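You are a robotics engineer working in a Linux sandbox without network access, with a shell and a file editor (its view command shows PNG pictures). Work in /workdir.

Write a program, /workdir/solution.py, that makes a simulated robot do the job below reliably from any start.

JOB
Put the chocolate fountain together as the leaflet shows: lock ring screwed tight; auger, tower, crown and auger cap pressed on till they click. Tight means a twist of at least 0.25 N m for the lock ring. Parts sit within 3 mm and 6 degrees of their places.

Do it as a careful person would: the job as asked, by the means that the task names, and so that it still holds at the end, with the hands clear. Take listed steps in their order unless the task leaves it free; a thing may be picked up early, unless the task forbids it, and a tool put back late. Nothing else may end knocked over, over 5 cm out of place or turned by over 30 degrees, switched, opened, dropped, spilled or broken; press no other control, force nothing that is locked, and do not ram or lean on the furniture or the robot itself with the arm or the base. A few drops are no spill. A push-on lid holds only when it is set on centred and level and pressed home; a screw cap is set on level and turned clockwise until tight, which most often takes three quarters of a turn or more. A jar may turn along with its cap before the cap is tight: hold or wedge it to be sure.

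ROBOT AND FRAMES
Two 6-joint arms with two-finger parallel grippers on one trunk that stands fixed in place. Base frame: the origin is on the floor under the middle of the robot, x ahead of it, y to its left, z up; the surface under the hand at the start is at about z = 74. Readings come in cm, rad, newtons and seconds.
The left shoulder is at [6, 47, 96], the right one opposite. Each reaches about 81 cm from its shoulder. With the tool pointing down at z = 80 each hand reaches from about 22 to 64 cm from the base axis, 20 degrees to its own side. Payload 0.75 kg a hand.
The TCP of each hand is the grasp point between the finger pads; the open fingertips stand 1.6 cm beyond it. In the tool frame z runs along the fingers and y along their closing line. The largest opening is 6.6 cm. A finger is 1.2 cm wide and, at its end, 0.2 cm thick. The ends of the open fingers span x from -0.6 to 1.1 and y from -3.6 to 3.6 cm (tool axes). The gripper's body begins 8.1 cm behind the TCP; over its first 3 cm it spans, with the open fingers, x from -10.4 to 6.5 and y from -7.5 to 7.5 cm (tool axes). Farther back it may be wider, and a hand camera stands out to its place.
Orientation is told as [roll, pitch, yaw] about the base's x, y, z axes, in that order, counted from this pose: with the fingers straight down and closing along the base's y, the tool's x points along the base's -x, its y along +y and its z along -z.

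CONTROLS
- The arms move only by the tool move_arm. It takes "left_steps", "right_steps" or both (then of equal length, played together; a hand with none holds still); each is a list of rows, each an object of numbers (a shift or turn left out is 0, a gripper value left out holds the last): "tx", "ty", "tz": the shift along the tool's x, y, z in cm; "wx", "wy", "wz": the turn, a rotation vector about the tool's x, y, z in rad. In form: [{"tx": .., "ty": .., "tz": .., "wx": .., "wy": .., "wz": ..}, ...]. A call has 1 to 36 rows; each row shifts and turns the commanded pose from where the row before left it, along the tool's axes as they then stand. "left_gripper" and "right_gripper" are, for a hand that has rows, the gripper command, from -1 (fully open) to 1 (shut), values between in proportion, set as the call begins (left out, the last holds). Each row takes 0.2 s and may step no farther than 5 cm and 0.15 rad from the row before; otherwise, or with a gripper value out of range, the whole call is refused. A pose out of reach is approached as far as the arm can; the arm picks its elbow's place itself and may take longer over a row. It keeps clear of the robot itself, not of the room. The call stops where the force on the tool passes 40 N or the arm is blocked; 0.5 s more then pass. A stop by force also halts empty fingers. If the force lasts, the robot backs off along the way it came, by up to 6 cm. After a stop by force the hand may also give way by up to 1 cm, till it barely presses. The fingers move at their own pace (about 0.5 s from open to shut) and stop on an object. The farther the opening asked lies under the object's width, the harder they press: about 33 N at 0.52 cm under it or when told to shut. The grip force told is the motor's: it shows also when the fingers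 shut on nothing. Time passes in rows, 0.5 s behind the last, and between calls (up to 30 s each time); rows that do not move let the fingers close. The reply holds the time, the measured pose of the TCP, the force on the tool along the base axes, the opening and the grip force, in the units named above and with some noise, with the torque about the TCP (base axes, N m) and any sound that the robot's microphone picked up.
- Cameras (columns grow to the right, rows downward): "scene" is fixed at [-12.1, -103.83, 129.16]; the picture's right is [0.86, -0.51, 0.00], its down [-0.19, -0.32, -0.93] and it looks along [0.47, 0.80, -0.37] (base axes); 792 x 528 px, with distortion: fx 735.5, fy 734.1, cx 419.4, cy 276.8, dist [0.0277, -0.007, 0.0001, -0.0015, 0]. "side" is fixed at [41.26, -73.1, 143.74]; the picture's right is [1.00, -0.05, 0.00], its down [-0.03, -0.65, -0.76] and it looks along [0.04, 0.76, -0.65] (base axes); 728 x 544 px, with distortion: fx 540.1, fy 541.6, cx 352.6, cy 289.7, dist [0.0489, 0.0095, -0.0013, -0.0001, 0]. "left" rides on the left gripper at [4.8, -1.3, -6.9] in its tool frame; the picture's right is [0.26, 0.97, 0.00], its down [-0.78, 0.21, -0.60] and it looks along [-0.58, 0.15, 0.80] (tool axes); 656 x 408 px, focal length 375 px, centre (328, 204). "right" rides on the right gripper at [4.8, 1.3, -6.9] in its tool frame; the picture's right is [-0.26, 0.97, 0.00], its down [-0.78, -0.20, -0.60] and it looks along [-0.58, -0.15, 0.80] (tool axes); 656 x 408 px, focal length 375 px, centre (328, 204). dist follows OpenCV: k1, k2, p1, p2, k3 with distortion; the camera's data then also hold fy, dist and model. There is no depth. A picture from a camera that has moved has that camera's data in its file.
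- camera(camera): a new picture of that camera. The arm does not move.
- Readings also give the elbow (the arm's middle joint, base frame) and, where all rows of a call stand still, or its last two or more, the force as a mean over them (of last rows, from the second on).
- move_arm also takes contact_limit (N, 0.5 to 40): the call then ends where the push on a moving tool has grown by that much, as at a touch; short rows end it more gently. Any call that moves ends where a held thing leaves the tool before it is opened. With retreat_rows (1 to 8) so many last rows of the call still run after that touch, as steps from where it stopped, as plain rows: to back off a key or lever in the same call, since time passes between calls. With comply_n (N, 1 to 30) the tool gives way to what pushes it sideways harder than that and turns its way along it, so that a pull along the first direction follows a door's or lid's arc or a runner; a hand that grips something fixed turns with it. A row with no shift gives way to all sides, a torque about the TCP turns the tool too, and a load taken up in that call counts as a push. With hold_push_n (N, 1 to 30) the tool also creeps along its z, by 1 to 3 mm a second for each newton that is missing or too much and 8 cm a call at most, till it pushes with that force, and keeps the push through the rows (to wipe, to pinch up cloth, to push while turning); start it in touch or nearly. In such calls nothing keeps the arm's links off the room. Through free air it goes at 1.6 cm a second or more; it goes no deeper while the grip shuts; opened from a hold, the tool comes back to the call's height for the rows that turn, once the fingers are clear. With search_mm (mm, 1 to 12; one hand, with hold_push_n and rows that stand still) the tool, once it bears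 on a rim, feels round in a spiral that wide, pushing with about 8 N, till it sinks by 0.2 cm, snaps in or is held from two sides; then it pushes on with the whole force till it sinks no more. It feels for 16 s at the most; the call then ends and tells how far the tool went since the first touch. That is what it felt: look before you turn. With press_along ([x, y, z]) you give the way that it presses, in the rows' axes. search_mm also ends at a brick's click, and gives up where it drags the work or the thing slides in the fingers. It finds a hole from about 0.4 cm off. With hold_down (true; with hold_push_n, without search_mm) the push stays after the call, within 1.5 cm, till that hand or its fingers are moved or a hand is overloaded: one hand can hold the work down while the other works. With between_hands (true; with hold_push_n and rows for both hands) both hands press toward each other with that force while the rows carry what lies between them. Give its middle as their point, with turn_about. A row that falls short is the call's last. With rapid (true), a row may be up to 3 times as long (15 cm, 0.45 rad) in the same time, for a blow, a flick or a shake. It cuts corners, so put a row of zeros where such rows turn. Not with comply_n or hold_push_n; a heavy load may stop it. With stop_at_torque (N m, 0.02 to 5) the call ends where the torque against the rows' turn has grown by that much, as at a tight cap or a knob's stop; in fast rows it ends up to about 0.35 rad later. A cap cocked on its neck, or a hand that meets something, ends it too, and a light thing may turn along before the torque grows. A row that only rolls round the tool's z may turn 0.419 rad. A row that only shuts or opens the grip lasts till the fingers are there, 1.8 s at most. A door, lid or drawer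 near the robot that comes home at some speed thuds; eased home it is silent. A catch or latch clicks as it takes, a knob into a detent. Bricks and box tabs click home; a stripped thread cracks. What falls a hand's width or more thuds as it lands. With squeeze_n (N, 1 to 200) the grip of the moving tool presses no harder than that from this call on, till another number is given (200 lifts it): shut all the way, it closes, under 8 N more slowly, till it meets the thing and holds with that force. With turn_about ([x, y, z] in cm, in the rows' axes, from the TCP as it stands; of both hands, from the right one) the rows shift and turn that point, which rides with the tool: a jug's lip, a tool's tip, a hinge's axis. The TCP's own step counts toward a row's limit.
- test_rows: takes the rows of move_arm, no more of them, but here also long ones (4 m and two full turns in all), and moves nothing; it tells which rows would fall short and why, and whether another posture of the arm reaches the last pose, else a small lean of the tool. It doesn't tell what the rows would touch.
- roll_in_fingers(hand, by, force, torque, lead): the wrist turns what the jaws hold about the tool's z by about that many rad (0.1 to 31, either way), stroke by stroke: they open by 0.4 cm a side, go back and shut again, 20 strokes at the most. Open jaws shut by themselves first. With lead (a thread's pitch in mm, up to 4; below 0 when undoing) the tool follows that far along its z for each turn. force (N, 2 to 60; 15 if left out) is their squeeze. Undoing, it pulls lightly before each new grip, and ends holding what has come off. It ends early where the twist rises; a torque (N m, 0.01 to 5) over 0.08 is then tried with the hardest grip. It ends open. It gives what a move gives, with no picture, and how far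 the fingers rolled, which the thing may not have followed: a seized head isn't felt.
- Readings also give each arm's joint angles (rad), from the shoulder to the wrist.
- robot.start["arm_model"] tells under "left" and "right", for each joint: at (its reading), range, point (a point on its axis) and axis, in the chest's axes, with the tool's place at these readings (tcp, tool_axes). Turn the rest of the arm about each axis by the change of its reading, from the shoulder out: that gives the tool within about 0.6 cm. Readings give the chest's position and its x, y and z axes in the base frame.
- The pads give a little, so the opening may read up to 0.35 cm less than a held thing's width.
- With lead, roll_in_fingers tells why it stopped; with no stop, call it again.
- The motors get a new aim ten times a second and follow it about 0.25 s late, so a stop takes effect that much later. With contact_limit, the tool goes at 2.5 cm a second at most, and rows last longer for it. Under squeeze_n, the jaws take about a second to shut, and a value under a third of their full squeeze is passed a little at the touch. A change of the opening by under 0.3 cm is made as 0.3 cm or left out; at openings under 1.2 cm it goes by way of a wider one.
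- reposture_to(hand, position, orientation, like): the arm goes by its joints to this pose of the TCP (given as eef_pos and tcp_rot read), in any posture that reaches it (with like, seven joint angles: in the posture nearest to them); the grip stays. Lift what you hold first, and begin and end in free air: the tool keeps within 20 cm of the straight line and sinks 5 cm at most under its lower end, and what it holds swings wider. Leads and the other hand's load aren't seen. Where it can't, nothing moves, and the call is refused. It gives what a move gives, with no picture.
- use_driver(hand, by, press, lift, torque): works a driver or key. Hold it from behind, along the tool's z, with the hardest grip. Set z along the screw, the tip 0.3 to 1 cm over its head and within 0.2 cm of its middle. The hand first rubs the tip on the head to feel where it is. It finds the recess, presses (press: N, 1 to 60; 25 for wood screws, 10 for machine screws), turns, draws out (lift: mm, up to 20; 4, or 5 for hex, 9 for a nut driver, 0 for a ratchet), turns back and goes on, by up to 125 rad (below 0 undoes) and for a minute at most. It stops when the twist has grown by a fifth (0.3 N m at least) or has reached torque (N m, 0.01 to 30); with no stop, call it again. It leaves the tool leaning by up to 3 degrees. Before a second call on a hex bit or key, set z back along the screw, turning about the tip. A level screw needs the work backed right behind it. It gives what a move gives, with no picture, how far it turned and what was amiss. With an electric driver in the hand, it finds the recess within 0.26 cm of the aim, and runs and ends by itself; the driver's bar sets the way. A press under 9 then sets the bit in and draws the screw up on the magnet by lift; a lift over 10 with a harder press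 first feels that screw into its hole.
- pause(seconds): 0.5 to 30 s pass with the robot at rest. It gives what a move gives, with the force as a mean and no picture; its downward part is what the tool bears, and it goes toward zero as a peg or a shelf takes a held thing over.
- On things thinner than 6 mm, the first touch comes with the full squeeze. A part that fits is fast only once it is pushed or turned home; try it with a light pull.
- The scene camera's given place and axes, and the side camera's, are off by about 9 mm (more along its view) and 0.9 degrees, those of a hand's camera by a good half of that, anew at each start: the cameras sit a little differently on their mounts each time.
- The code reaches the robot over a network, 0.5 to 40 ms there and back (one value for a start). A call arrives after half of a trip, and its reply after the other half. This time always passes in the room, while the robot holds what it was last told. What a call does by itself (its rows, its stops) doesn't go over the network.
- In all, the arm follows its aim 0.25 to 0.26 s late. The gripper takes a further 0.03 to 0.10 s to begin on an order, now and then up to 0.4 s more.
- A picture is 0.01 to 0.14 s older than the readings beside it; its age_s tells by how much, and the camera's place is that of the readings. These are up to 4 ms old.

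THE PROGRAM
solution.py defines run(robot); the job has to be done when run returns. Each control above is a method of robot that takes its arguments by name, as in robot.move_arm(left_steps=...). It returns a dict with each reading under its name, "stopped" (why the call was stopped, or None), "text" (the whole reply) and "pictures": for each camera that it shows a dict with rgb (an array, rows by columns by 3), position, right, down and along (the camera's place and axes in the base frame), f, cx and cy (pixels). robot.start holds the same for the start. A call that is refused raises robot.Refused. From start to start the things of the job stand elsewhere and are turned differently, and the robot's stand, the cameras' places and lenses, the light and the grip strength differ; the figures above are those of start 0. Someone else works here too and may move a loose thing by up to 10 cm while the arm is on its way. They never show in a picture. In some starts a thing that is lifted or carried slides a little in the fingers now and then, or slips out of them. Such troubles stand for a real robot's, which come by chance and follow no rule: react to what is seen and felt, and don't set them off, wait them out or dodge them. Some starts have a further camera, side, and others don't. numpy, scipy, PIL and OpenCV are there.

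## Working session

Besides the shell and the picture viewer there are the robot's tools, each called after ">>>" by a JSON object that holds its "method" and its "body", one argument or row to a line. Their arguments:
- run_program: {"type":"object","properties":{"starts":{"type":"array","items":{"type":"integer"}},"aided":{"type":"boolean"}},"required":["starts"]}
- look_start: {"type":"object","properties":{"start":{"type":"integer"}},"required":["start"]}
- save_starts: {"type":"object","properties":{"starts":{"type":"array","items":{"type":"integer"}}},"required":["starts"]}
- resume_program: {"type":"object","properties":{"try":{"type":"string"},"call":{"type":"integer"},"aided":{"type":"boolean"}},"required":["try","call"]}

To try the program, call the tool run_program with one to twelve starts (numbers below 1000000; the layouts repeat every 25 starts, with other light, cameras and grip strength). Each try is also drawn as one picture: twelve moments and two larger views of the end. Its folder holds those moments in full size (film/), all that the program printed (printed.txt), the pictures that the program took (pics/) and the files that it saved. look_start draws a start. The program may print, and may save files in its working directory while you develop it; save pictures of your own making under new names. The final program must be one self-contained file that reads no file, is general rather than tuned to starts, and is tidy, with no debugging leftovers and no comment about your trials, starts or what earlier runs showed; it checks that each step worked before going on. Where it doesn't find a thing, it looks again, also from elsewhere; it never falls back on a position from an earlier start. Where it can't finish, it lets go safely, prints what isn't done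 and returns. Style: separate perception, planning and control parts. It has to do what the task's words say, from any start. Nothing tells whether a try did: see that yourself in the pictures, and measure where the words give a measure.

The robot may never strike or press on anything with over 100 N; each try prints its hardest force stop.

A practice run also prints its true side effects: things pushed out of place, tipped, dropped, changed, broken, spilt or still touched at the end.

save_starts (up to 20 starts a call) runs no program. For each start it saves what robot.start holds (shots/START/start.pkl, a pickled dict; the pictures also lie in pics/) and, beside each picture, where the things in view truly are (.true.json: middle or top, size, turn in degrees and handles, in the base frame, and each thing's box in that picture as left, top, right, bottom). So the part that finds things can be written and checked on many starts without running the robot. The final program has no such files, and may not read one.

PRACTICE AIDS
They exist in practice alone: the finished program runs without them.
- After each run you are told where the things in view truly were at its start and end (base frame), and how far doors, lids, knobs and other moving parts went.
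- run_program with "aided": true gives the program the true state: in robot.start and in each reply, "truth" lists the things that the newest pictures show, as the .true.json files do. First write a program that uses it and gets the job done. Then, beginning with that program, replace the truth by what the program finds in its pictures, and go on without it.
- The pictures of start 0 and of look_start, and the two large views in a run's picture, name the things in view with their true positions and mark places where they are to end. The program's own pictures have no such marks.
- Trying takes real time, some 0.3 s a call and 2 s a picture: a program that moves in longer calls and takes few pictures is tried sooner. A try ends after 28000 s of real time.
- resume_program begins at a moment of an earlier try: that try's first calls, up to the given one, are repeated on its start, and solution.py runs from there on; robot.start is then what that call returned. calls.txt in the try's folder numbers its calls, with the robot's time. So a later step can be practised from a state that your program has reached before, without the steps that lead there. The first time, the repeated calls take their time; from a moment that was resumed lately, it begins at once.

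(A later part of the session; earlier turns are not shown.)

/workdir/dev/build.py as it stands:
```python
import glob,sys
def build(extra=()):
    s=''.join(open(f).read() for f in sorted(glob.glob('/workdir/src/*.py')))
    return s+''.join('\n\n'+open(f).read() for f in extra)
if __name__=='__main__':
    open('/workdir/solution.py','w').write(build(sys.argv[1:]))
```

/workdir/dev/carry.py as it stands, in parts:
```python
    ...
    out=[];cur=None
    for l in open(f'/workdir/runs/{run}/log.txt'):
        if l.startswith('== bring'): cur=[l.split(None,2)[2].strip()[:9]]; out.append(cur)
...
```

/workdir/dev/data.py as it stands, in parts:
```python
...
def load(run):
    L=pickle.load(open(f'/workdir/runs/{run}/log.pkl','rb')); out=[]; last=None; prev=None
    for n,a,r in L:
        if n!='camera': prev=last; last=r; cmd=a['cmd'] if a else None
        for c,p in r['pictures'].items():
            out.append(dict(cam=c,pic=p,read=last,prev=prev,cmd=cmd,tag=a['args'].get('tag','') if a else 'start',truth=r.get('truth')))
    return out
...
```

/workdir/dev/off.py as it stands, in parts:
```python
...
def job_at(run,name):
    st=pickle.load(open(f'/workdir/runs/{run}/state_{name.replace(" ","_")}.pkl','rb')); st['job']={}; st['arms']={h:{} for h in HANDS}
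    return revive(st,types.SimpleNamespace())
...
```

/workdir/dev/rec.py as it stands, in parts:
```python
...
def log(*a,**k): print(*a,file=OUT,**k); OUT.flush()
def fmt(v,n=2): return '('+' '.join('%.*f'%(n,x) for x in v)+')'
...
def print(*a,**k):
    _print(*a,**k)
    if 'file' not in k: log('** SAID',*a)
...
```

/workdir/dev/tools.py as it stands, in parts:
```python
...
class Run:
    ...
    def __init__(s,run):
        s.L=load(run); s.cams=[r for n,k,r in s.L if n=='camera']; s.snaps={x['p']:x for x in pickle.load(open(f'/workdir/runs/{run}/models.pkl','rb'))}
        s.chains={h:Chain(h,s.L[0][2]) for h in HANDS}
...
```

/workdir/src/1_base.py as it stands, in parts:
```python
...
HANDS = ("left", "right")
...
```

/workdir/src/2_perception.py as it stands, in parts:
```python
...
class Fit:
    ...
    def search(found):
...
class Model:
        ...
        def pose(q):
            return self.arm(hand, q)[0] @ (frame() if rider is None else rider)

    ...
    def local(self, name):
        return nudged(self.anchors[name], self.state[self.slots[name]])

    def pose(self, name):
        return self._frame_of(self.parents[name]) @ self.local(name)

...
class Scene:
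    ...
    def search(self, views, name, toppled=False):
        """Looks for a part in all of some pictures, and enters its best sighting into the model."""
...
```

```bash
cd /workdir/dev; cat basemove.py; python basemove.py 033_start61 033_start58 033_start56 033_start53 2>&1 | head -80; grep -n "FIXED crown" ../runs/033_start57/log.txt; awk '/FIXED crown/{f=1} f' ../runs/033_start57/log.txt | cut -c1-260 | head -120
```

```text
import sys,pickle,numpy as np
for run in sys.argv[1:]:
    L=pickle.load(open(f'/workdir/runs/{run}/log.pkl','rb')); rows=[]
    for n,k,r in L:
        if isinstance(r,dict) and 'truth' in r:
            b=[t for t in r['truth'] if t['name']=='fountain base']
            if b: rows.append((*b[0]['centre'][:2],b[0]['yaw']))
    if not rows: continue
    a=np.array(rows); print(run,a[0],'moved',(a[-1]-a[0]).round(1))
033_start61 [53.   0.8  2. ] moved [ 0.4  2.7 24. ]
033_start58 [ 52.5   6.1 165. ] moved [ -1.9  -0.3 -15. ]
033_start56 [  47.    7. -136.] moved [-0.3  1.2 14. ]
033_start53 [ 46.3   9.4 -84. ] moved [-0.2  0.9  6. ]
1006:** FIXED crown (0.00 0.02 0.05 -0.38 0.08 -0.00)  TRUE(0.0 0.0 21.4) tilt 0 yaw -85.0 baseyaw 175.0 t 610.9
** FIXED crown (0.00 0.02 0.05 -0.38 0.08 -0.00)  TRUE(0.0 0.0 21.4) tilt 0 yaw -85.0 baseyaw 175.0 t 610.9
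== mount auger cap
== take auger cap
  #600 t=614.0 move l1 (42.21 6.38 104.30) F(-0 1 -5) T-0.07 w 4.37 0.1
  #601 t=615.2 repo l0 (46.78 16.68 106.32) F(10 -7 5) T0.02 w 4.37 0.0
  #602 t=617.0 repo l0 (57.83 40.70 81.67) F(1 -0 2) T0.04 w 4.37 0.1
  #603 P260 l auger cap:0.90/77 
  #604 t=618.2 move l3 (59.10 40.54 78.60) F(-8 2 2) T-0.12 w 4.37 0.0
  #605 P261 l auger cap:0.95/97 
  #606 t=619.4 move l3 (59.95 40.23 76.19) F(-8 2 3) T-0.09 w 4.37 0.1
  #607 P262 l auger cap:0.98/122 
  #608 t=620.3 move l1 (59.79 40.05 76.09) F(-2 -0 -1) T0.00 w 4.37 0.2
    settled True (-0.00 0.12 0.06) (0.6 -0.2) q (7 43 86 4 33 -13)
    took left tilt 20 cost 0.0
  #609 t=621.2 move l1 (59.73 40.13 76.07) F(-1 1 -1) T-0.08 w 2.35 27.9
== bring auger cap
  #610 t=622.8 move l5 (59.76 40.22 81.01) F(-0 1 -4) T-0.04 w 2.35 28.7
  #611 P263 l auger cap:1.00/77 
  #612 t=625.2 repo l0 (60.69 41.24 105.26) F(-7 1 -3) T-0.02 w 0.0 22.1 heard: thud stopped (left hand): the held thing left the tool; the commanded pose is now the measured one
** SAID auger cap: the auger cap has slipped out of the fingers
== free_hands auger cap
  #613 t=626.9 move l1 (60.67 41.24 105.25) F(0 0 -1) T0.03 w 4.42 0.0
  #614 t=628.7 move l6 (58.46 41.48 112.06) F(0 -1 -5) T0.03 w 4.42 0.0
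== mount auger cap
== find auger cap
  #615 t=630.0 move l1 (58.38 41.47 112.35) F(7 -0 2) T0.01 w 6.6 0.2
  #616 t=631.4 repo l0 (48.85 42.68 99.80) F(9 -1 1) T-0.02 w 6.6 0.1
  #617 P264 l 
auger cap spotted:0.77/26   #618 t=632.9 repo l0 (63.26 41.07 89.92) F(-11 2 -0) T0.00 w 6.6 0.0
  #619 P265 l auger cap:0.65/37 
  #620 t=634.1 repo l0 (62.07 40.99 88.67) F(11 -1 -1) T-0.03 w 6.6 0.0
  #621 P266 l auger cap:0.70/37 
== take auger cap
** SAID auger cap: the auger cap is out of reach
== free_hands auger cap
== mount auger cap
== find auger cap
  #622 t=635.4 repo l0 (60.90 41.05 87.32) F(9 -0 -2) T-0.06 w 6.6 0.1
  #623 P267 l 
auger cap spotted:0.70/37   #624 t=636.9 repo l0 (63.01 40.91 90.09) F(-10 2 -1) T0.04 w 6.6 0.2
  #625 P268 l auger cap:0.68/37 
  #626 t=638.1 repo l0 (61.93 41.00 88.75) F(10 -2 -1) T0.00 w 6.6 0.0
  #627 P269 l auger cap:0.73/37 
== take auger cap
** SAID auger cap: the auger cap is out of reach
== free_hands auger cap
== mount auger cap
== find auger cap
  #628 t=639.8 repo l0 (64.40 40.80 91.16) F(-12 2 -3) T0.00 w 6.6 0.1
  #629 P270 l 
auger cap spotted:0.68/50   #630 t=641.1 repo l0 (63.66 40.84 89.68) F(14 -2 0) T-0.04 w 6.6 0.0
  #631 P271 l auger cap:0.89/37 
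  #632 t=642.3 repo l0 (62.46 40.93 88.37) F(11 -1 -2) T-0.04 w 6.6 0.1
  #633 P272 l auger cap:0.78/37 
== take auger cap
  #634 t=643.5 move l1 (62.47 40.92 88.35) F(11 -1 -1) T-0.10 w 4.39 0.0
  #635 t=644.9 repo l0 (72.42 39.22 80.12) F(-10 -1 3) T0.02 w 4.39 0.1
  #636 P273 l auger cap:0.46/79 NOT ['auger cap']
** SAID auger cap: the auger cap is not where it was
== free_hands auger cap
  #637 t=646.7 move l6 (68.26 39.69 84.23) F(10 -1 -3) T0.00 w 4.39 0.1
== mount auger cap
== find auger cap
  #638 t=647.7 move l1 (68.25 39.77 84.34) F(7 -2 -4) T0.05 w 6.6 0.1
  #639 t=649.0 repo l0 (61.33 40.87 86.87) F(9 -1 -1) T-0.06 w 6.6 0.0
  #640 P274 l 
  #641 t=651.5 repo l0 (29.59 44.55 106.36) F(6 -1 2) T0.08 w 6.6 0.2
  #642 P275 l 
auger cap spotted:0.79/34 REFUSED reposture_to it found no way there; nothing moved
  #643 t=653.2 repo l0 (19.27 48.06 100.24) F(4 -0 1) T0.06 w 6.6 0.2
REFUSED reposture_to it found no way there; nothing moved
  #644 t=654.2 repo l0 (15.71 47.13 95.44) F(2 -2 3) T0.06 w 6.6 0.1
REFUSED reposture_to it found no way there; nothing moved
REFUSED reposture_to it found no way there; nothing moved
** SAID auger cap: the left arm was stopped on its way
== free_hands auger cap
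== mount auger cap
  #645 t=657.9 repo l0 (12.66 29.72 88.78) F(0 4 -0) T-0.01 w 6.6 0.0
  #646 P276 l auger cap:0.11/37 
REFUSED reposture_to it found no way there; nothing moved
REFUSED reposture_to it found no way there; nothing moved
REFUSED reposture_to it found no way there; nothing moved
  #647 t=659.3 repo l0 (15.75 34.59 89.24) F(-0 -5 -1) T0.02 w 6.6 0.0
REFUSED reposture_to it found no way there; nothing moved
REFUSED reposture_to it found no way there; nothing moved
  #648 t=660.1 repo l0 (16.17 35.65 89.33) F(0 -5 -2) T0.02 w 6.6 0.1
REFUSED reposture_to it found no way there; nothing moved
** SAID auger cap: the left arm was stopped on its way
== free_hands auger cap
== mount auger cap
  #649 t=661.7 repo l0 (12.61 29.71 88.81) F(1 4 -0) T-0.02 w 6.6 0.0
  #650 P277 l auger cap:0.11/37 
REFUSED reposture_to it found no way there; nothing moved
REFUSED reposture_to it found no way there; nothing moved
REFUSED reposture_to it found no way there; nothing moved
  #651 t=663.1 repo l0 (15.73 34.58 89.27) F(0 -5 -1) T0.02 w 6.6 0.1
REFUSED reposture_to it found no way there; nothing moved
REFUSED reposture_to it found no way there; nothing moved
  #652 t=664.0 repo l0 (16.08 35.64 89.37) F(0 -4 -1) T0.02 w 6.6 0.1
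REFUSED reposture_to it found no way there; nothing moved
** SAID auger cap: the left arm was stopped on its way
== free_hands auger cap
== mount auger cap
  #653 t=665.6 repo l0 (12.61 29.70 88.82) F(1 4 1) T0.00 w 6.6 0.1
  #654 P278 l auger cap:0.11/37 
REFUSED reposture_to it found no way there; nothing moved
REFUSED reposture_to it found no way there; nothing moved
REFUSED reposture_to it found no way there; nothing moved
  #655 t=667.0 repo l0 (15.70 34.56 89.28) F(1 -5 -1) T0.03 w 6.6 0.0
REFUSED reposture_to it found no way there; nothing moved
REFUSED reposture_to it found no way there; nothing moved
  #656 t=667.8 repo l0 (16.12 35.68 89.36) F(1 -6 -1) T0.02 w 6.6 0.1
REFUSED reposture_to it found no way there; nothing moved
** SAID auger cap: the left arm was stopped on its way
== free_hands auger cap
== withdraw auger cap
  #657 t=670.0 repo l0 (27.67 40.49 106.16) F(-4 0 -3) T0.06 w 6.6 0.0
** SAID Not put on: auger cap
cpu 133.80876129700002
```

```bash
cd /workdir/dev; cat pics.py | head -30; python pics.py 033_start57 3 0.7 264 266 271 273 274 275; python - <<'E'
import pickle
L=pickle.load(open('/workdir/runs/033_start57/log.pkl','rb'))
p=0
for n,k,r in L:
    if n=='camera':
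        if p>=263: print(p,[(t['centre'],t['tilt'],t['yaw']) for t in r.get('truth',[]) if t['name']=='auger cap'],[(t['name'],t['centre']) for t in r.get('truth',[]) if 'leaflet' in t['name']])
        p+=1
E
```

```text
import cv2,glob,numpy as np,sys,os
run=sys.argv[1]; cols=int(sys.argv[2]); sc=float(sys.argv[3])
f=[x for x in sorted(glob.glob(f'/workdir/runs/{run}/pics/*.png'),key=lambda f:int(os.path.basename(f).split('_')[0])) if not os.path.basename(x).startswith('000')]
ims=[]
for i in sys.argv[4:]:
    im=cv2.resize(cv2.imread(f[int(i)])[::-1,::-1],None,fx=sc,fy=sc,interpolation=cv2.INTER_AREA); cv2.putText(im,i,(5,20),0,.6,(0,255,255),2); ims.append(im)
while len(ims)%cols: ims.append(ims[0]*0)
cv2.imwrite('/workdir/dev/v.png',np.vstack([np.hstack(ims[i:i+cols]) for i in range(0,len(ims),cols)]))
263 [([59.9, 40.3, 79.9], 0, -166.0)] []
264 [([76.7, 39.2, 74.9], 180, -47.0)] []
265 [([76.7, 39.2, 74.9], 180, -47.0)] []
266 [([76.7, 39.2, 74.9], 180, -47.0)] []
267 [([76.7, 39.2, 74.9], 180, -47.0)] []
268 [([76.7, 39.2, 74.9], 180, -47.0)] []
269 [([76.7, 39.2, 74.9], 180, -47.0)] []
270 [([76.7, 39.2, 74.9], 180, -47.0)] []
271 [([76.7, 39.2, 74.9], 180, -47.0)] []
272 [([76.7, 39.2, 74.9], 180, -47.0)] []
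273 [([76.7, 39.2, 74.9], 180, -47.0)] []
274 [([76.7, 39.2, 74.9], 180, -47.0)] []
275 [([76.7, 39.2, 74.9], 180, -47.0)] []
276 [([76.7, 39.2, 74.9], 180, -47.0)] []
277 [([76.7, 39.2, 74.9], 180, -47.0)] []
278 [([76.7, 39.2, 74.9], 180, -47.0)] []
```

View /workdir/dev/v.png

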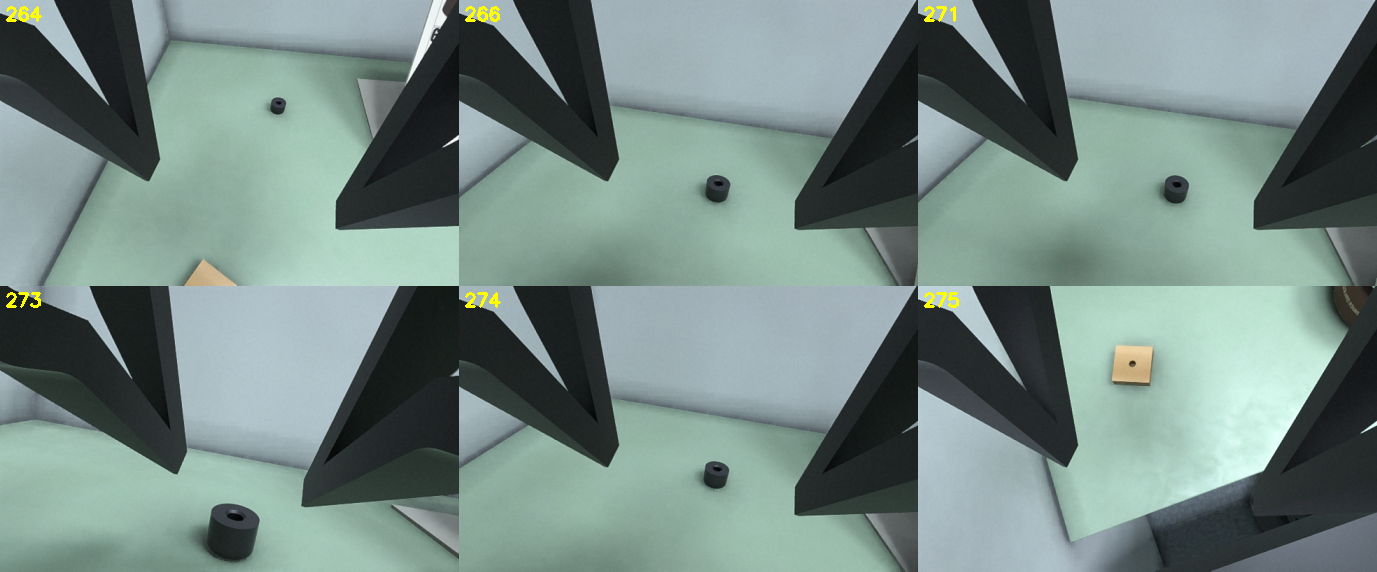

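```bash
cd /workdir/runs; for r in 61 58 56; do echo "--- $r"; awk '/== screw/{f=1} /FIXED lock/{f=0} f' 033_start$r/log.txt | grep -vE " P[0-9]+ |settled" | sed 's/the commanded pose is now the measured one//; s/mid(.*lean([^)]*)//' | cut -c1-170 | tail -n +3 | head -$([ $r = 61 ] && echo 90 || echo 0); grep -o "FIXED [a-z]* .*baseyaw [-0-9.]*" 033_start$r/log.txt | sed 's/(.*baseyaw//' | tr '\n' ';'; grep -E "> lock.*baseyaw|WRENCH" 033_start$r/log.txt | sed 's/.*tilt/tilt/' | uniq | tr '\n' ';'; done
```

```text
--- 61
  #182 t=191.9 repo r0 (53.13 -14.02 95.28) F(-9 -6 -1) T-0.02 w 6.6 0.0
    > lock ring  TRUE(0.0 0.0 8.0) tilt 0 yaw -100.0 baseyaw 2.0
  #185 t=193.2 move l2 (52.77 1.23 84.05) F(5 -4 13) T0.01 w 4.82 27.8
  #186 t=195.2 move l6 (52.97 1.24 84.07) F(2 -3 14) T0.06 w 4.85 28.0
  #187 t=196.3 move l3 (52.94 1.24 84.10) F(-12 9 -4) T0.04 w 4.85 27.9
    > lock ring  TRUE(0.0 0.0 8.0) tilt 0 yaw -143.0 baseyaw 2.0
  #190 t=197.7 move l1 (53.03 1.20 84.28) F(-8 6 0) T-0.04 w 6.24 0.0
  #191 t=200.7 move l12 (52.85 1.20 83.99) F(-8 10 1) T-0.06 w 6.24 0.1
  #192 t=201.4 move l1 (52.90 1.06 84.33) F(-8 8 0) T0.05 w 6.24 0.1
  #193 t=202.2 move l1 (52.92 1.07 84.07) F(4 -5 0) T-0.03 w 6.24 0.1
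  #194 t=203.0 move l1 (52.92 1.31 84.19) F(-8 10 1) T0.00 w 6.24 0.0
  #195 t=203.7 move l1 (52.96 1.23 84.09) F(4 -6 0) T0.08 w 6.24 0.0
  #196 t=205.2 move l1 (52.81 1.00 84.13) F(-5 5 0) T0.09 w 4.85 28.4
  #197 t=206.2 move l2 (52.85 1.01 84.00) F(3 -1 14) T0.02 w 4.87 28.0
  #198 t=209.5 move l12 (53.16 1.47 84.01) F(-3 -2 8) T0.18 w 4.87 28.1
  #199 t=210.8 move l3 (53.16 1.45 84.00) F(3 -3 3) T-0.04 w 4.87 27.9
    > lock ring  TRUE(0.0 0.0 7.9) tilt 0 yaw 130.0 baseyaw 6.0
  #202 t=212.1 move l1 (53.24 1.55 83.90) F(9 -6 0) T0.00 w 6.19 0.1
  #203 t=215.3 move l13 (52.96 1.70 84.20) F(-8 11 2) T-0.05 w 6.19 0.0
  #204 t=216.2 move l1 (53.13 1.65 84.00) F(4 -8 -1) T0.05 w 6.19 0.0
  #205 t=217.0 move l1 (53.18 1.62 84.44) F(-6 8 -1) T0.04 w 6.19 0.1
  #206 t=217.7 move l1 (53.10 1.81 83.87) F(7 -7 -0) T0.02 w 6.19 0.1
  #207 t=218.7 move l1 (53.23 1.64 84.50) F(-6 8 -1) T-0.03 w 6.19 0.1
  #208 t=220.1 move l1 (53.21 1.45 84.62) F(1 -2 -1) T0.13 w 4.82 28.3
  #209 t=221.2 move l2 (53.24 1.47 84.55) F(5 -1 13) T0.07 w 4.82 27.8
  #210 t=224.8 move l13 (53.46 1.95 84.52) F(-2 -2 9) T0.16 w 4.82 27.9
  #211 t=226.0 move l3 (53.48 1.96 84.52) F(-0 -0 2) T0.03 w 4.82 27.9
    > lock ring  TRUE(0.0 0.0 7.9) tilt 0 yaw 37.0 baseyaw 13.0
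  #214 t=227.3 move l1 (53.51 1.94 84.53) F(-3 2 0) T0.00 w 6.24 0.0
  #215 t=230.5 move l13 (53.30 2.53 83.92) F(-9 10 2) T-0.04 w 6.24 0.0
  #216 t=231.3 move l1 (53.63 2.15 84.75) F(-9 8 -0) T0.06 w 6.24 0.0
  #217 t=232.0 move l1 (53.29 2.64 83.48) F(5 -3 -2) T-0.02 w 6.24 0.1
  #218 t=232.8 move l1 (53.27 2.59 83.87) F(-3 3 -2) T0.00 w 6.24 0.1
  #219 t=233.5 move l1 (53.49 2.36 83.97) F(9 -11 -2) T0.02 w 6.24 0.1
  #220 t=235.0 move l1 (53.43 2.13 83.96) F(8 -10 0) T-0.05 w 4.82 27.8
  #221 t=235.9 move l2 (53.44 2.12 83.89) F(10 -6 14) T-0.09 w 4.82 27.9
  #222 t=239.9 move l13 (53.61 2.61 83.89) F(-4 -1 9) T0.17 w 4.82 28.1
  #223 t=241.1 move l3 (53.61 2.59 83.89) F(6 -3 2) T-0.15 w 4.82 28.7
    > lock ring  TRUE(0.0 0.0 7.8) tilt 0 yaw -56.0 baseyaw 18.0
  #226 t=242.4 move l1 (53.74 2.55 83.90) F(7 -5 -0) T-0.06 w 6.24 0.1
  #227 t=246.1 move l15 (53.53 2.99 83.65) F(-8 12 0) T-0.04 w 6.24 0.1
  #228 t=247.5 move l1 (53.53 2.61 83.64) F(-6 8 1) T-0.10 w 4.87 27.6
  #229 t=248.5 move l2 (53.60 2.64 83.56) F(-0 5 12) T-0.16 w 4.9 28.6
  #230 t=254.1 move l15 (53.57 3.08 83.56) F(-4 -1 7) T0.16 w 4.87 27.8
  #231 t=255.2 move l3 (53.57 3.06 83.55) F(1 0 2) T-0.06 w 4.87 27.7
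    > lock ring  TRUE(0.0 0.0 7.8) tilt 0 yaw -158.0 baseyaw 21.0
  #234 t=256.5 move l1 (53.73 3.17 83.38) F(-0 -1 -0) T0.03 w 6.19 0.0
  #235 t=260.3 move l16 (53.49 3.33 83.73) F(-8 11 1) T-0.05 w 6.19 0.1
  #236 t=261.8 move l1 (53.50 3.06 83.83) F(-7 9 1) T0.07 w 4.82 27.6
  #237 t=262.9 move l2 (53.56 2.98 83.71) F(-1 4 13) T-0.08 w 4.82 28.5
  #238 t=268.0 move l15 (53.52 3.44 83.73) F(-4 -2 9) T0.16 w 4.82 28.0
  #239 t=269.2 move l3 (53.52 3.43 83.73) F(10 -7 4) T-0.04 w 4.82 27.9
    > lock ring  TRUE(0.0 0.0 7.7) tilt 0 yaw 95.0 baseyaw 25.0
  #242 t=270.5 move l1 (53.55 3.50 83.47) F(9 -6 -1) T-0.03 w 6.24 0.0
  #243 t=274.3 move l16 (53.53 3.63 83.68) F(-8 11 1) T-0.07 w 6.24 0.1
  #244 t=275.0 move l1 (53.43 3.63 83.68) F(4 -4 -1) T0.01 w 6.24 0.0
  #245 t=276.5 move l1 (53.35 3.45 83.66) F(8 -10 -1) T0.08 w 4.87 27.7
  #246 t=277.7 move l2 (53.39 3.48 83.57) F(5 -3 14) T0.06 w 4.87 28.2
  #247 t=281.4 move l16 (53.50 3.76 83.56) F(-6 0 8) T0.16 w 4.9 27.3
  #248 t=282.6 move l3 (53.50 3.76 83.56) F(10 -7 2) T-0.13 w 4.9 28.3
    > lock ring  TRUE(0.0 0.0 7.6) tilt 0 yaw -13.0 baseyaw 27.0
  #251 t=283.9 move l1 (53.46 3.81 83.28) F(10 -7 -1) T0.03 w 6.19 0.1
  #252 t=287.8 move l16 (53.32 3.90 83.57) F(-9 10 1) T-0.06 w 6.19 0.1
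  #253 t=289.2 move l1 (53.32 3.72 83.59) F(0 0 1) T0.08 w 4.9 27.9
  #254 t=290.4 move l2 (53.36 3.72 83.50) F(10 -8 13) T-0.05 w 4.9 28.1
  #255 t=294.4 move l15 (53.53 3.82 83.50) F(-3 -2 8) T0.13 w 4.92 27.9
  #256 t=295.5 move l3 (53.53 3.80 83.50) F(5 -4 1) T-0.11 w 4.92 27.6
    > lock ring  TRUE(0.0 0.0 7.6) tilt 0 yaw -120.0 baseyaw 27.0
  #259 t=296.9 move l1 (53.63 3.74 83.54) F(4 -4 0) T-0.07 w 6.22 0.0
  #260 t=300.6 move l16 (53.37 3.82 83.43) F(-8 10 2) T-0.06 w 6.22 0.1
  #261 t=302.1 move l1 (53.40 3.71 83.44) F(4 -7 5) T0.00 w 4.87 27.7
  #262 t=303.1 move l2 (53.46 3.73 83.35) F(8 -7 16) T-0.03 w 4.9 28.2
  #263 t=306.6 move l15 (53.49 3.81 83.36) F(-4 -0 8) T0.13 w 4.87 27.8
  #264 t=307.8 move l3 (53.49 3.79 83.36) F(6 -2 4) T-0.15 w 4.87 28.0
    > lock ring  TRUE(0.0 0.0 7.5) tilt 0 yaw 136.0 baseyaw 27.0
  #267 t=309.1 move l1 (53.59 3.76 83.29) F(7 -7 -0) T-0.02 w 6.19 0.0
  #268 t=312.9 move l16 (53.26 3.63 83.29) F(-8 11 1) T-0.08 w 6.19 0.1
  #269 t=313.6 move l1 (53.35 3.61 83.75) F(-6 8 -1) T0.00 w 6.19 0.1
  #270 t=314.4 move l1 (53.31 3.74 83.69) F(-9 10 1) T0.03 w 6.19 0.1
  #271 t=315.1 move l1 (53.19 3.65 83.31) F(4 -5 -1) T0.05 w 6.19 0.0
  #272 t=316.6 move l1 (53.15 3.65 83.18) F(-5 6 -0) T-0.03 w 4.82 27.5
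  #273 t=317.6 move l2 (53.20 3.68 83.12) F(10 -8 15) T0.01 w 4.85 28.0
  #274 t=321.3 move l16 (53.53 3.95 83.14) F(-4 0 11) T0.13 w 4.85 28.0
  #275 t=322.5 move l3 (53.51 3.95 83.15) F(-4 2 0) T-0.02 w 4.85 28.3
    > lock ring  TRUE(0.0 0.0 7.5) tilt 0 yaw 24.0 baseyaw 27.0
  #278 t=323.8 move l1 (53.51 4.02 83.02) F(8 -6 0) T0.01 w 6.24 0.1
  #279 t=327.6 move l16 (53.09 3.84 83.25) F(-8 10 1) T-0.04 w 6.24 0.2
  #280 t=328.3 move l1 (53.30 3.76 83.24) F(6 -7 -0) T-0.03 w 6.24 0.0
  #281 t=329.8 move l1 (53.22 3.70 82.99) F(3 -0 -0) T0.03 w 4.85 28.0
  #282 t=330.8 move l2 (53.23 3.73 82.95) F(1 4 14) T-0.05 w 4.87 27.8
FIXED basin  2.0;FIXED sealing ring  2.0;FIXED lock ring  26.0;FIXED auger  26.0;FIXED tower  26.0;FIXED large tier  26.0;FIXED medium tier  26.0;FIXED small tier  26.0;FIXED crown  26.0;FIXED auger cap  26.0;tilt 0 yaw -101.0 baseyaw 2.0;tilt 1 yaw -101.0 baseyaw 2.0;tilt 1 yaw -100.0 baseyaw 2.0;tilt 0 yaw -100.0 baseyaw 2.0;tilt 0 yaw -143.0 baseyaw 2.0;tilt 0 yaw 130.0 baseyaw 6.0;tilt 0 yaw 37.0 baseyaw 13.0;tilt 0 yaw -56.0 baseyaw 18.0;tilt 0 yaw -158.0 baseyaw 21.0;tilt 0 yaw 95.0 baseyaw 25.0;tilt 0 yaw -13.0 baseyaw 27.0;tilt 0 yaw -120.0 baseyaw 27.0;tilt 0 yaw 136.0 baseyaw 27.0;tilt 0 yaw 24.0 baseyaw 27.0;tilt 0 yaw -79.0 baseyaw 27.0;    WRENCH 0.5680833004697448;tilt 0 yaw -82.0 baseyaw 26.0;--- 58
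FIXED basin  165.0;FIXED sealing ring  165.0;FIXED lock ring  150.0;FIXED auger  150.0;FIXED tower  150.0;FIXED large tier  150.0;FIXED medium tier  150.0;FIXED small tier  150.0;FIXED crown  150.0;FIXED auger cap  150.0;tilt 0 yaw 32.0 baseyaw 165.0;tilt 0 yaw 33.0 baseyaw 165.0;tilt 0 yaw -37.0 baseyaw 165.0;tilt 0 yaw -169.0 baseyaw 161.0;tilt 0 yaw 59.0 baseyaw 158.0;tilt 0 yaw -83.0 baseyaw 159.0;tilt 0 yaw 134.0 baseyaw 156.0;tilt 0 yaw -9.0 baseyaw 154.0;tilt 0 yaw -155.0 baseyaw 152.0;tilt 0 yaw 54.0 baseyaw 152.0;tilt 0 yaw 16.0 baseyaw 150.0;    WRENCH 0.3953709868115701;tilt 0 yaw 14.0 baseyaw 150.0;--- 56
FIXED basin  -136.0;FIXED sealing ring  -136.0;FIXED lock ring  -122.0;FIXED auger  -122.0;FIXED tower  -122.0;FIXED large tier  -122.0;FIXED medium tier  -122.0;FIXED small tier  -122.0;FIXED crown  -122.0;FIXED auger cap  -122.0;tilt 0 yaw -146.0 baseyaw -136.0;tilt 1 yaw -146.0 baseyaw -136.0;tilt 0 yaw -144.0 baseyaw -136.0;tilt 0 yaw 166.0 baseyaw -136.0;tilt 0 yaw -39.0 baseyaw -134.0;tilt 0 yaw 117.0 baseyaw -128.0;tilt 0 yaw -87.0 baseyaw -127.0;tilt 0 yaw 71.0 baseyaw -124.0;tilt 0 yaw -133.0 baseyaw -123.0;tilt 0 yaw -151.0 baseyaw -122.0;    WRENCH 0.7138077946028591;tilt 0 yaw -151.0 baseyaw -122.0;
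```

```bash
cd /workdir/dev; cat off.py; cat > scr.py <<'E'
from off import *
import re
for run in sys.argv[1:]:
    L=open(f'/workdir/runs/{run}/log.txt').read(); seg=L[L.index('== screw'):L.index('FIXED lock')]
    ps=[int(p) for p in re.findall(r' P(\d+) ',seg)]
    sn={s['p']:s for s in pickle.load(open(f'/workdir/runs/{run}/models.pkl','rb'))}
    cams=[r for n,k,r in pickle.load(open(f'/workdir/runs/{run}/log.pkl','rb')) if n=='camera']
    job=job_at(run,'lock ring'); m=job.model
    for p in ps:
        vars(m).update(sn[p]['model']); m.joints=sn[p]['joints']
        t=[t for t in cams[p].get('truth',[]) if t['name']=='fountain base']
        if m.parents['lock ring'] in HANDS:
            sys.stdout.write(f"{p} {sn[p]['hand'][0]} rider{fmt(m.local('lock ring')[:3,3])} ax{fmt(m.local('lock ring')[:3,2])} base{fmt(m.pose('base')[:2,3])} true {t and (t[0]['centre'][:2],t[0]['yaw'])}\n")
E
python scr.py 033_start61 033_start58
```

```text
"""offline job from a saved state"""
import sys,io,pickle,types
from build import build
mod=types.ModuleType('sol'); sys.modules['sol']=mod; G=mod.__dict__; G.update(OFFLINE=1,sys=sys)
exec(compile(build(['/workdir/dev/rec.py']),'sol','exec'),G)
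globals().update({k:v for k,v in G.items() if not k.startswith('__')})
def job_at(run,name):
    st=pickle.load(open(f'/workdir/runs/{run}/state_{name.replace(" ","_")}.pkl','rb')); st['job']={}; st['arms']={h:{} for h in HANDS}
    return revive(st,types.SimpleNamespace())
S={s.name:s for s in STEPS}
82 l rider(0.77 0.00 1.98) ax(-0.50 -0.00 -0.86) base(52.96 0.77) true ([52.9, 0.8], 2.0)
83 r rider(0.77 -0.00 2.00) ax(-0.50 0.00 -0.86) base(52.95 0.77) true ([52.9, 0.8], 2.0)
84 l rider(0.76 -0.00 2.01) ax(-0.50 0.00 -0.86) base(52.93 0.70) true ([52.9, 0.8], 2.0)
85 r rider(0.72 -0.03 1.94) ax(-0.49 0.03 -0.87) base(52.92 0.71) true ([52.9, 0.8], 2.0)
86 l rider(0.84 0.34 2.11) ax(-0.51 -0.00 -0.86) base(53.15 1.04) true ([53.1, 1.3], 6.0)
87 r rider(0.88 0.05 1.90) ax(-0.50 0.01 -0.86) base(53.14 1.07) true ([53.1, 1.3], 6.0)
88 l rider(1.08 0.36 2.25) ax(-0.50 -0.01 -0.86) base(53.35 1.51) true ([53.5, 1.9], 13.0)
89 r rider(1.08 0.36 2.25) ax(-0.50 -0.01 -0.86) base(53.42 1.84) true ([53.5, 1.9], 13.0)
90 l rider(0.74 0.34 1.78) ax(-0.52 -0.01 -0.86) base(53.65 2.15) true ([53.6, 2.5], 18.0)
91 r rider(0.90 0.06 1.78) ax(-0.49 0.00 -0.87) base(53.54 2.03) true ([53.6, 2.5], 18.0)
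92 l rider(0.73 0.37 1.96) ax(-0.51 -0.00 -0.86) base(53.79 2.69) true ([53.5, 2.8], 21.0)
93 r rider(0.66 0.10 1.77) ax(-0.49 0.01 -0.87) base(53.54 2.64) true ([53.5, 2.8], 21.0)
94 l rider(0.75 0.25 1.91) ax(-0.51 -0.00 -0.86) base(53.74 3.01) true ([53.5, 3.3], 25.0)
95 r rider(0.93 -0.03 1.71) ax(-0.48 0.03 -0.88) base(53.53 3.17) true ([53.5, 3.3], 25.0)
96 l rider(0.73 0.21 1.90) ax(-0.50 -0.00 -0.86) base(53.72 3.53) true ([53.5, 3.5], 27.0)
97 r rider(0.77 -0.02 1.68) ax(-0.47 0.03 -0.88) base(53.71 3.54) true ([53.5, 3.5], 27.0)
98 l rider(0.76 0.14 1.88) ax(-0.51 -0.00 -0.86) base(53.71 3.75) true ([53.5, 3.6], 27.0)
99 r rider(0.74 -0.02 1.68) ax(-0.48 0.03 -0.88) base(53.71 3.71) true ([53.5, 3.6], 27.0)
100 l rider(0.85 0.09 1.76) ax(-0.50 -0.00 -0.86) base(53.69 3.71) true ([53.5, 3.5], 27.0)
101 r rider(0.72 -0.02 1.60) ax(-0.48 0.04 -0.88) base(53.69 3.70) true ([53.5, 3.5], 27.0)
102 l rider(0.54 0.06 1.72) ax(-0.50 -0.00 -0.87) base(53.68 3.70) true ([53.5, 3.5], 27.0)
103 r rider(0.49 -0.02 1.57) ax(-0.47 0.04 -0.88) base(53.68 3.70) true ([53.5, 3.5], 27.0)
104 l rider(0.60 0.07 1.55) ax(-0.51 -0.00 -0.86) base(53.67 3.70) true ([53.4, 3.5], 27.0)
105 r rider(0.43 -0.02 1.44) ax(-0.49 0.02 -0.87) base(53.67 3.70) true ([53.4, 3.5], 27.0)
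82 l rider(0.77 -0.05 1.92) ax(-0.50 0.00 -0.87) base(52.50 6.08) true ([52.5, 6.1], 165.0)
83 r rider(0.76 -0.01 1.93) ax(-0.49 -0.00 -0.87) base(52.50 6.08) true ([52.5, 6.1], 165.0)
84 l rider(0.77 -0.01 1.92) ax(-0.50 -0.00 -0.87) base(52.49 6.06) true ([52.5, 6.2], 165.0)
85 r rider(0.64 -0.03 1.91) ax(-0.45 0.02 -0.89) base(52.51 6.06) true ([52.5, 6.2], 165.0)
86 l rider(0.70 0.07 1.73) ax(-0.49 -0.00 -0.87) base(52.58 6.19) true ([52.1, 6.0], 161.0)
87 r rider(0.69 -0.01 1.56) ax(-0.45 0.02 -0.89) base(52.11 5.91) true ([52.1, 6.0], 161.0)
88 l rider(0.84 0.05 1.88) ax(-0.50 -0.01 -0.87) base(52.14 5.95) true ([51.8, 5.8], 158.0)
89 r rider(0.78 -0.02 1.70) ax(-0.46 0.02 -0.89) base(51.84 5.81) true ([51.8, 5.8], 158.0)
90 l rider(0.79 0.09 1.93) ax(-0.50 -0.01 -0.87) base(51.83 5.87) true ([51.7, 5.9], 159.0)
91 r rider(0.70 -0.02 1.74) ax(-0.45 0.02 -0.89) base(51.83 5.89) true ([51.7, 5.9], 159.0)
92 l rider(0.82 0.01 1.90) ax(-0.50 -0.00 -0.87) base(51.73 6.01) true ([51.3, 5.9], 156.0)
93 r rider(0.72 -0.01 1.64) ax(-0.45 0.02 -0.89) base(51.37 5.91) true ([51.3, 5.9], 156.0)
94 l rider(0.95 0.09 1.88) ax(-0.50 -0.01 -0.86) base(51.37 5.97) true ([51.1, 5.8], 154.0)
95 r rider(0.89 -0.03 1.68) ax(-0.46 0.02 -0.89) base(51.26 5.92) true ([51.1, 5.8], 154.0)
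96 l rider(0.72 0.13 1.82) ax(-0.49 -0.01 -0.87) base(51.10 5.94) true ([50.9, 5.8], 152.0)
97 r rider(0.53 -0.01 1.66) ax(-0.44 0.02 -0.90) base(51.00 5.90) true ([50.9, 5.8], 152.0)
98 l rider(0.89 0.08 1.96) ax(-0.49 -0.00 -0.87) base(50.96 5.88) true ([50.8, 5.8], 152.0)
99 r rider(0.77 -0.02 1.73) ax(-0.44 0.02 -0.90) base(50.86 5.91) true ([50.8, 5.8], 152.0)
100 l rider(0.70 0.08 1.92) ax(-0.50 -0.00 -0.87) base(50.88 5.91) true ([50.6, 5.8], 150.0)
101 r rider(0.55 0.02 1.84) ax(-0.49 -0.02 -0.87) base(50.77 6.01) true ([50.6, 5.8], 150.0)
```

```bash
cd /workdir/runs; grep -B24 WRENCH 033_start58/log.txt | grep -vE " P[0-9]+ |settled" | sed 's/the commanded pose is now the measured one//; s/mid(.*lean([^)]*)//' | cut -c1-200; cd ../dev; cat > wr.py <<'E'
import sys,re,pickle,glob,numpy as np
from scipy.spatial.transform import Rotation
for f in sys.argv[1:]:
    L=open(f'{f}/log.txt').read().split('\n')
    R=[x for x in pickle.load(open(f'{f}/log.pkl','rb')) if isinstance(x[2],dict)]
    for i,l in enumerate(L):
        if 'WRENCH' in l:
            rel=lambda s:(lambda m:(float(m[1])-float(m[2]))%360)(re.search(r'yaw (\S+) baseyaw (\S+)',s)); by=lambda s:float(s.split()[-1])
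            b=[x for x in L[:i] if 'baseyaw' in x][-1]; a=[x for x in L[i:] if 'baseyaw' in x][0]
            j=i-2; rows=[]
            while ' move l4' not in L[j] and ' move r4' not in L[j]: j-=1
            for x in L[j:i-1]:
                n=int(re.search(r'#(\d+)',x)[1]); r=R[n][2]; h='left' if 'left_steps' in R[n][1] else 'right'
                z=-Rotation.from_euler('xyz',r[h+'_tcp_rot']).as_matrix()[:,2]; T=np.array(r[h+'_wrist_torque']); rows.append('%.2f/%.2f'%(z@T/z[2],T[2]))
            print(f[-11:],'rel',(rel(a)-rel(b)+180)%360-180,'base',by(a)-by(b),*rows)
E
python wr.py ../runs/033_* ../runs/028_*
```

```text
    > lock ring  TRUE(0.0 0.0 7.4) tilt 0 yaw 54.0 baseyaw 152.0
  #250 t=305.5 move l1 (50.88 5.82 83.66) F(-12 9 1) T-0.07 w 6.16 0.0
  #251 t=310.5 move l22 (50.52 5.94 83.45) F(-8 10 1) T-0.12 w 6.16 0.0
  #252 t=311.2 move l1 (50.69 5.81 83.47) F(6 -7 0) T0.13 w 6.16 0.3
  #253 t=311.9 move l1 (50.51 5.89 83.49) F(-3 5 -0) T-0.05 w 6.16 0.1
  #254 t=312.6 move l1 (50.49 5.78 83.44) F(3 -4 -1) T-0.03 w 6.16 0.2
  #255 t=314.1 move l1 (50.48 5.64 83.47) F(1 -1 1) T0.02 w 4.88 28.6
  #256 t=315.0 move l2 (50.55 5.67 83.40) F(10 -7 15) T0.00 w 4.88 28.9
  #257 t=318.4 move l21 (50.08 5.87 83.37) F(-3 5 2) T-0.35 w 4.88 28.5 stopped in row 7 (left hand): the torque grew by the amount asked; 
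  #258 t=319.5 move l3 (50.11 5.90 83.37) F(-3 4 -5) T-0.15 w 4.88 28.5
    > lock ring  TRUE(0.0 0.1 7.4) tilt 0 yaw 16.0 baseyaw 150.0
  #261 t=320.7 move l1 (50.30 5.70 83.68) F(0 -0 -3) T-0.04 w 6.28 0.2
  #262 t=321.4 repo l0 (50.31 5.75 83.68) F(3 -3 1) T0.00 w 6.28 0.1
  #263 t=323.1 move l6 (50.22 5.73 83.43) F(-7 10 2) T-0.10 w 6.28 0.0
  #264 t=324.6 move l1 (50.21 5.64 83.48) F(-1 4 1) T0.05 w 4.88 28.7
  #265 t=325.9 move l4 (50.25 5.66 83.40) F(2 2 18) T-0.23 w 4.88 28.8
  #266 t=326.6 move l1 (50.24 5.68 83.37) F(9 -6 19) T0.43 w 4.88 29.0
  #267 t=327.3 move l1 (50.24 5.71 83.34) F(11 -8 20) T0.45 w 4.88 29.7
  #268 t=328.1 move l1 (50.09 5.66 82.83) F(14 -10 19) T0.45 w 4.91 27.9
  #269 t=329.3 move l3 (50.08 5.66 82.83) F(-6 8 0) T0.06 w 4.88 28.8
    WRENCH 0.3953709868115701
033_start50 rel 0.0 base 0.0 -0.31/-0.26 0.35/0.42 0.45/0.49 0.41/0.45 0.28/0.32
033_start51 rel 0.0 base 0.0 0.01/0.02 0.66/0.65
033_start53 rel 0.0 base 0.0 0.01/0.01 0.79/0.79
033_start54 rel 0.0 base 0.0 -0.16/-0.09 0.44/0.49 0.60/0.65
033_start55 rel -4.0 base 2.0 -0.06/-0.07 0.32/0.31 0.30/0.29 0.24/0.23 0.35/0.35
033_start55 rel -2.0 base 2.0 -0.03/-0.05 0.34/0.33 0.26/0.26 0.19/0.19 0.30/0.30
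033_start55 rel 0.0 base 0.0 -0.02/-0.03 0.34/0.34 0.40/0.41 0.69/0.70
033_start56 rel 0.0 base 0.0 -0.04/-0.05 0.36/0.35 0.35/0.32 0.55/0.54 0.72/0.71
033_start57 rel -1.0 base 0.0 -0.01/-0.02 0.56/0.55
033_start58 rel -2.0 base 0.0 -0.30/-0.23 0.13/0.43 0.20/0.45 0.34/0.45
033_start59 rel -2.0 base 0.0 -0.03/-0.03 0.47/0.47 0.36/0.36 0.52/0.52 0.57/0.57
033_start60 rel 0.0 base 0.0 -0.03/-0.03 0.70/0.70
033_start61 rel -2.0 base -1.0 -0.48/-0.14 0.20/0.50 0.34/0.58 0.46/0.68
033_start62 rel 0.0 base 0.0 -0.39/-0.22 0.46/0.66
028_start29 rel -3.0 base 0.0 -0.10/-0.10 0.51/0.51 0.62/0.61
028_start30 rel 0.0 base 0.0 -0.07/-0.07 0.57/0.56
028_start31 rel 0.0 base 0.0 -0.20/-0.11 0.58/0.64
028_start32 rel -2.0 base 0.0 -0.03/-0.03 0.50/0.49 0.60/0.60
028_start34 rel 0.0 base 0.0 -0.01/-0.01 0.59/0.59
028_start35 rel -1.0 base 1.0 -0.01/-0.01 0.60/0.60
028_start36 rel -58.0 base 0.0 -0.42/-0.11 -0.22/0.06 -0.15/0.07 -0.06/0.09 -0.11/0.07 -0.11/0.07 -0.09/0.03
028_start36 rel 0.0 base -1.0 -0.46/-0.07 0.28/0.74 0.67/1.02
028_start38 rel -5.0 base 0.0 -0.21/-0.11 0.23/0.31 0.31/0.39 0.45/0.50 0.55/0.58
028_start39 rel 0.0 base 0.0 0.06/0.06 0.54/0.54 0.50/0.50 0.37/0.38
028_start52 rel 0.0 base 0.0 -0.19/-0.24 0.47/0.52 0.42/0.49 0.28/0.36 0.21/0.27
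```

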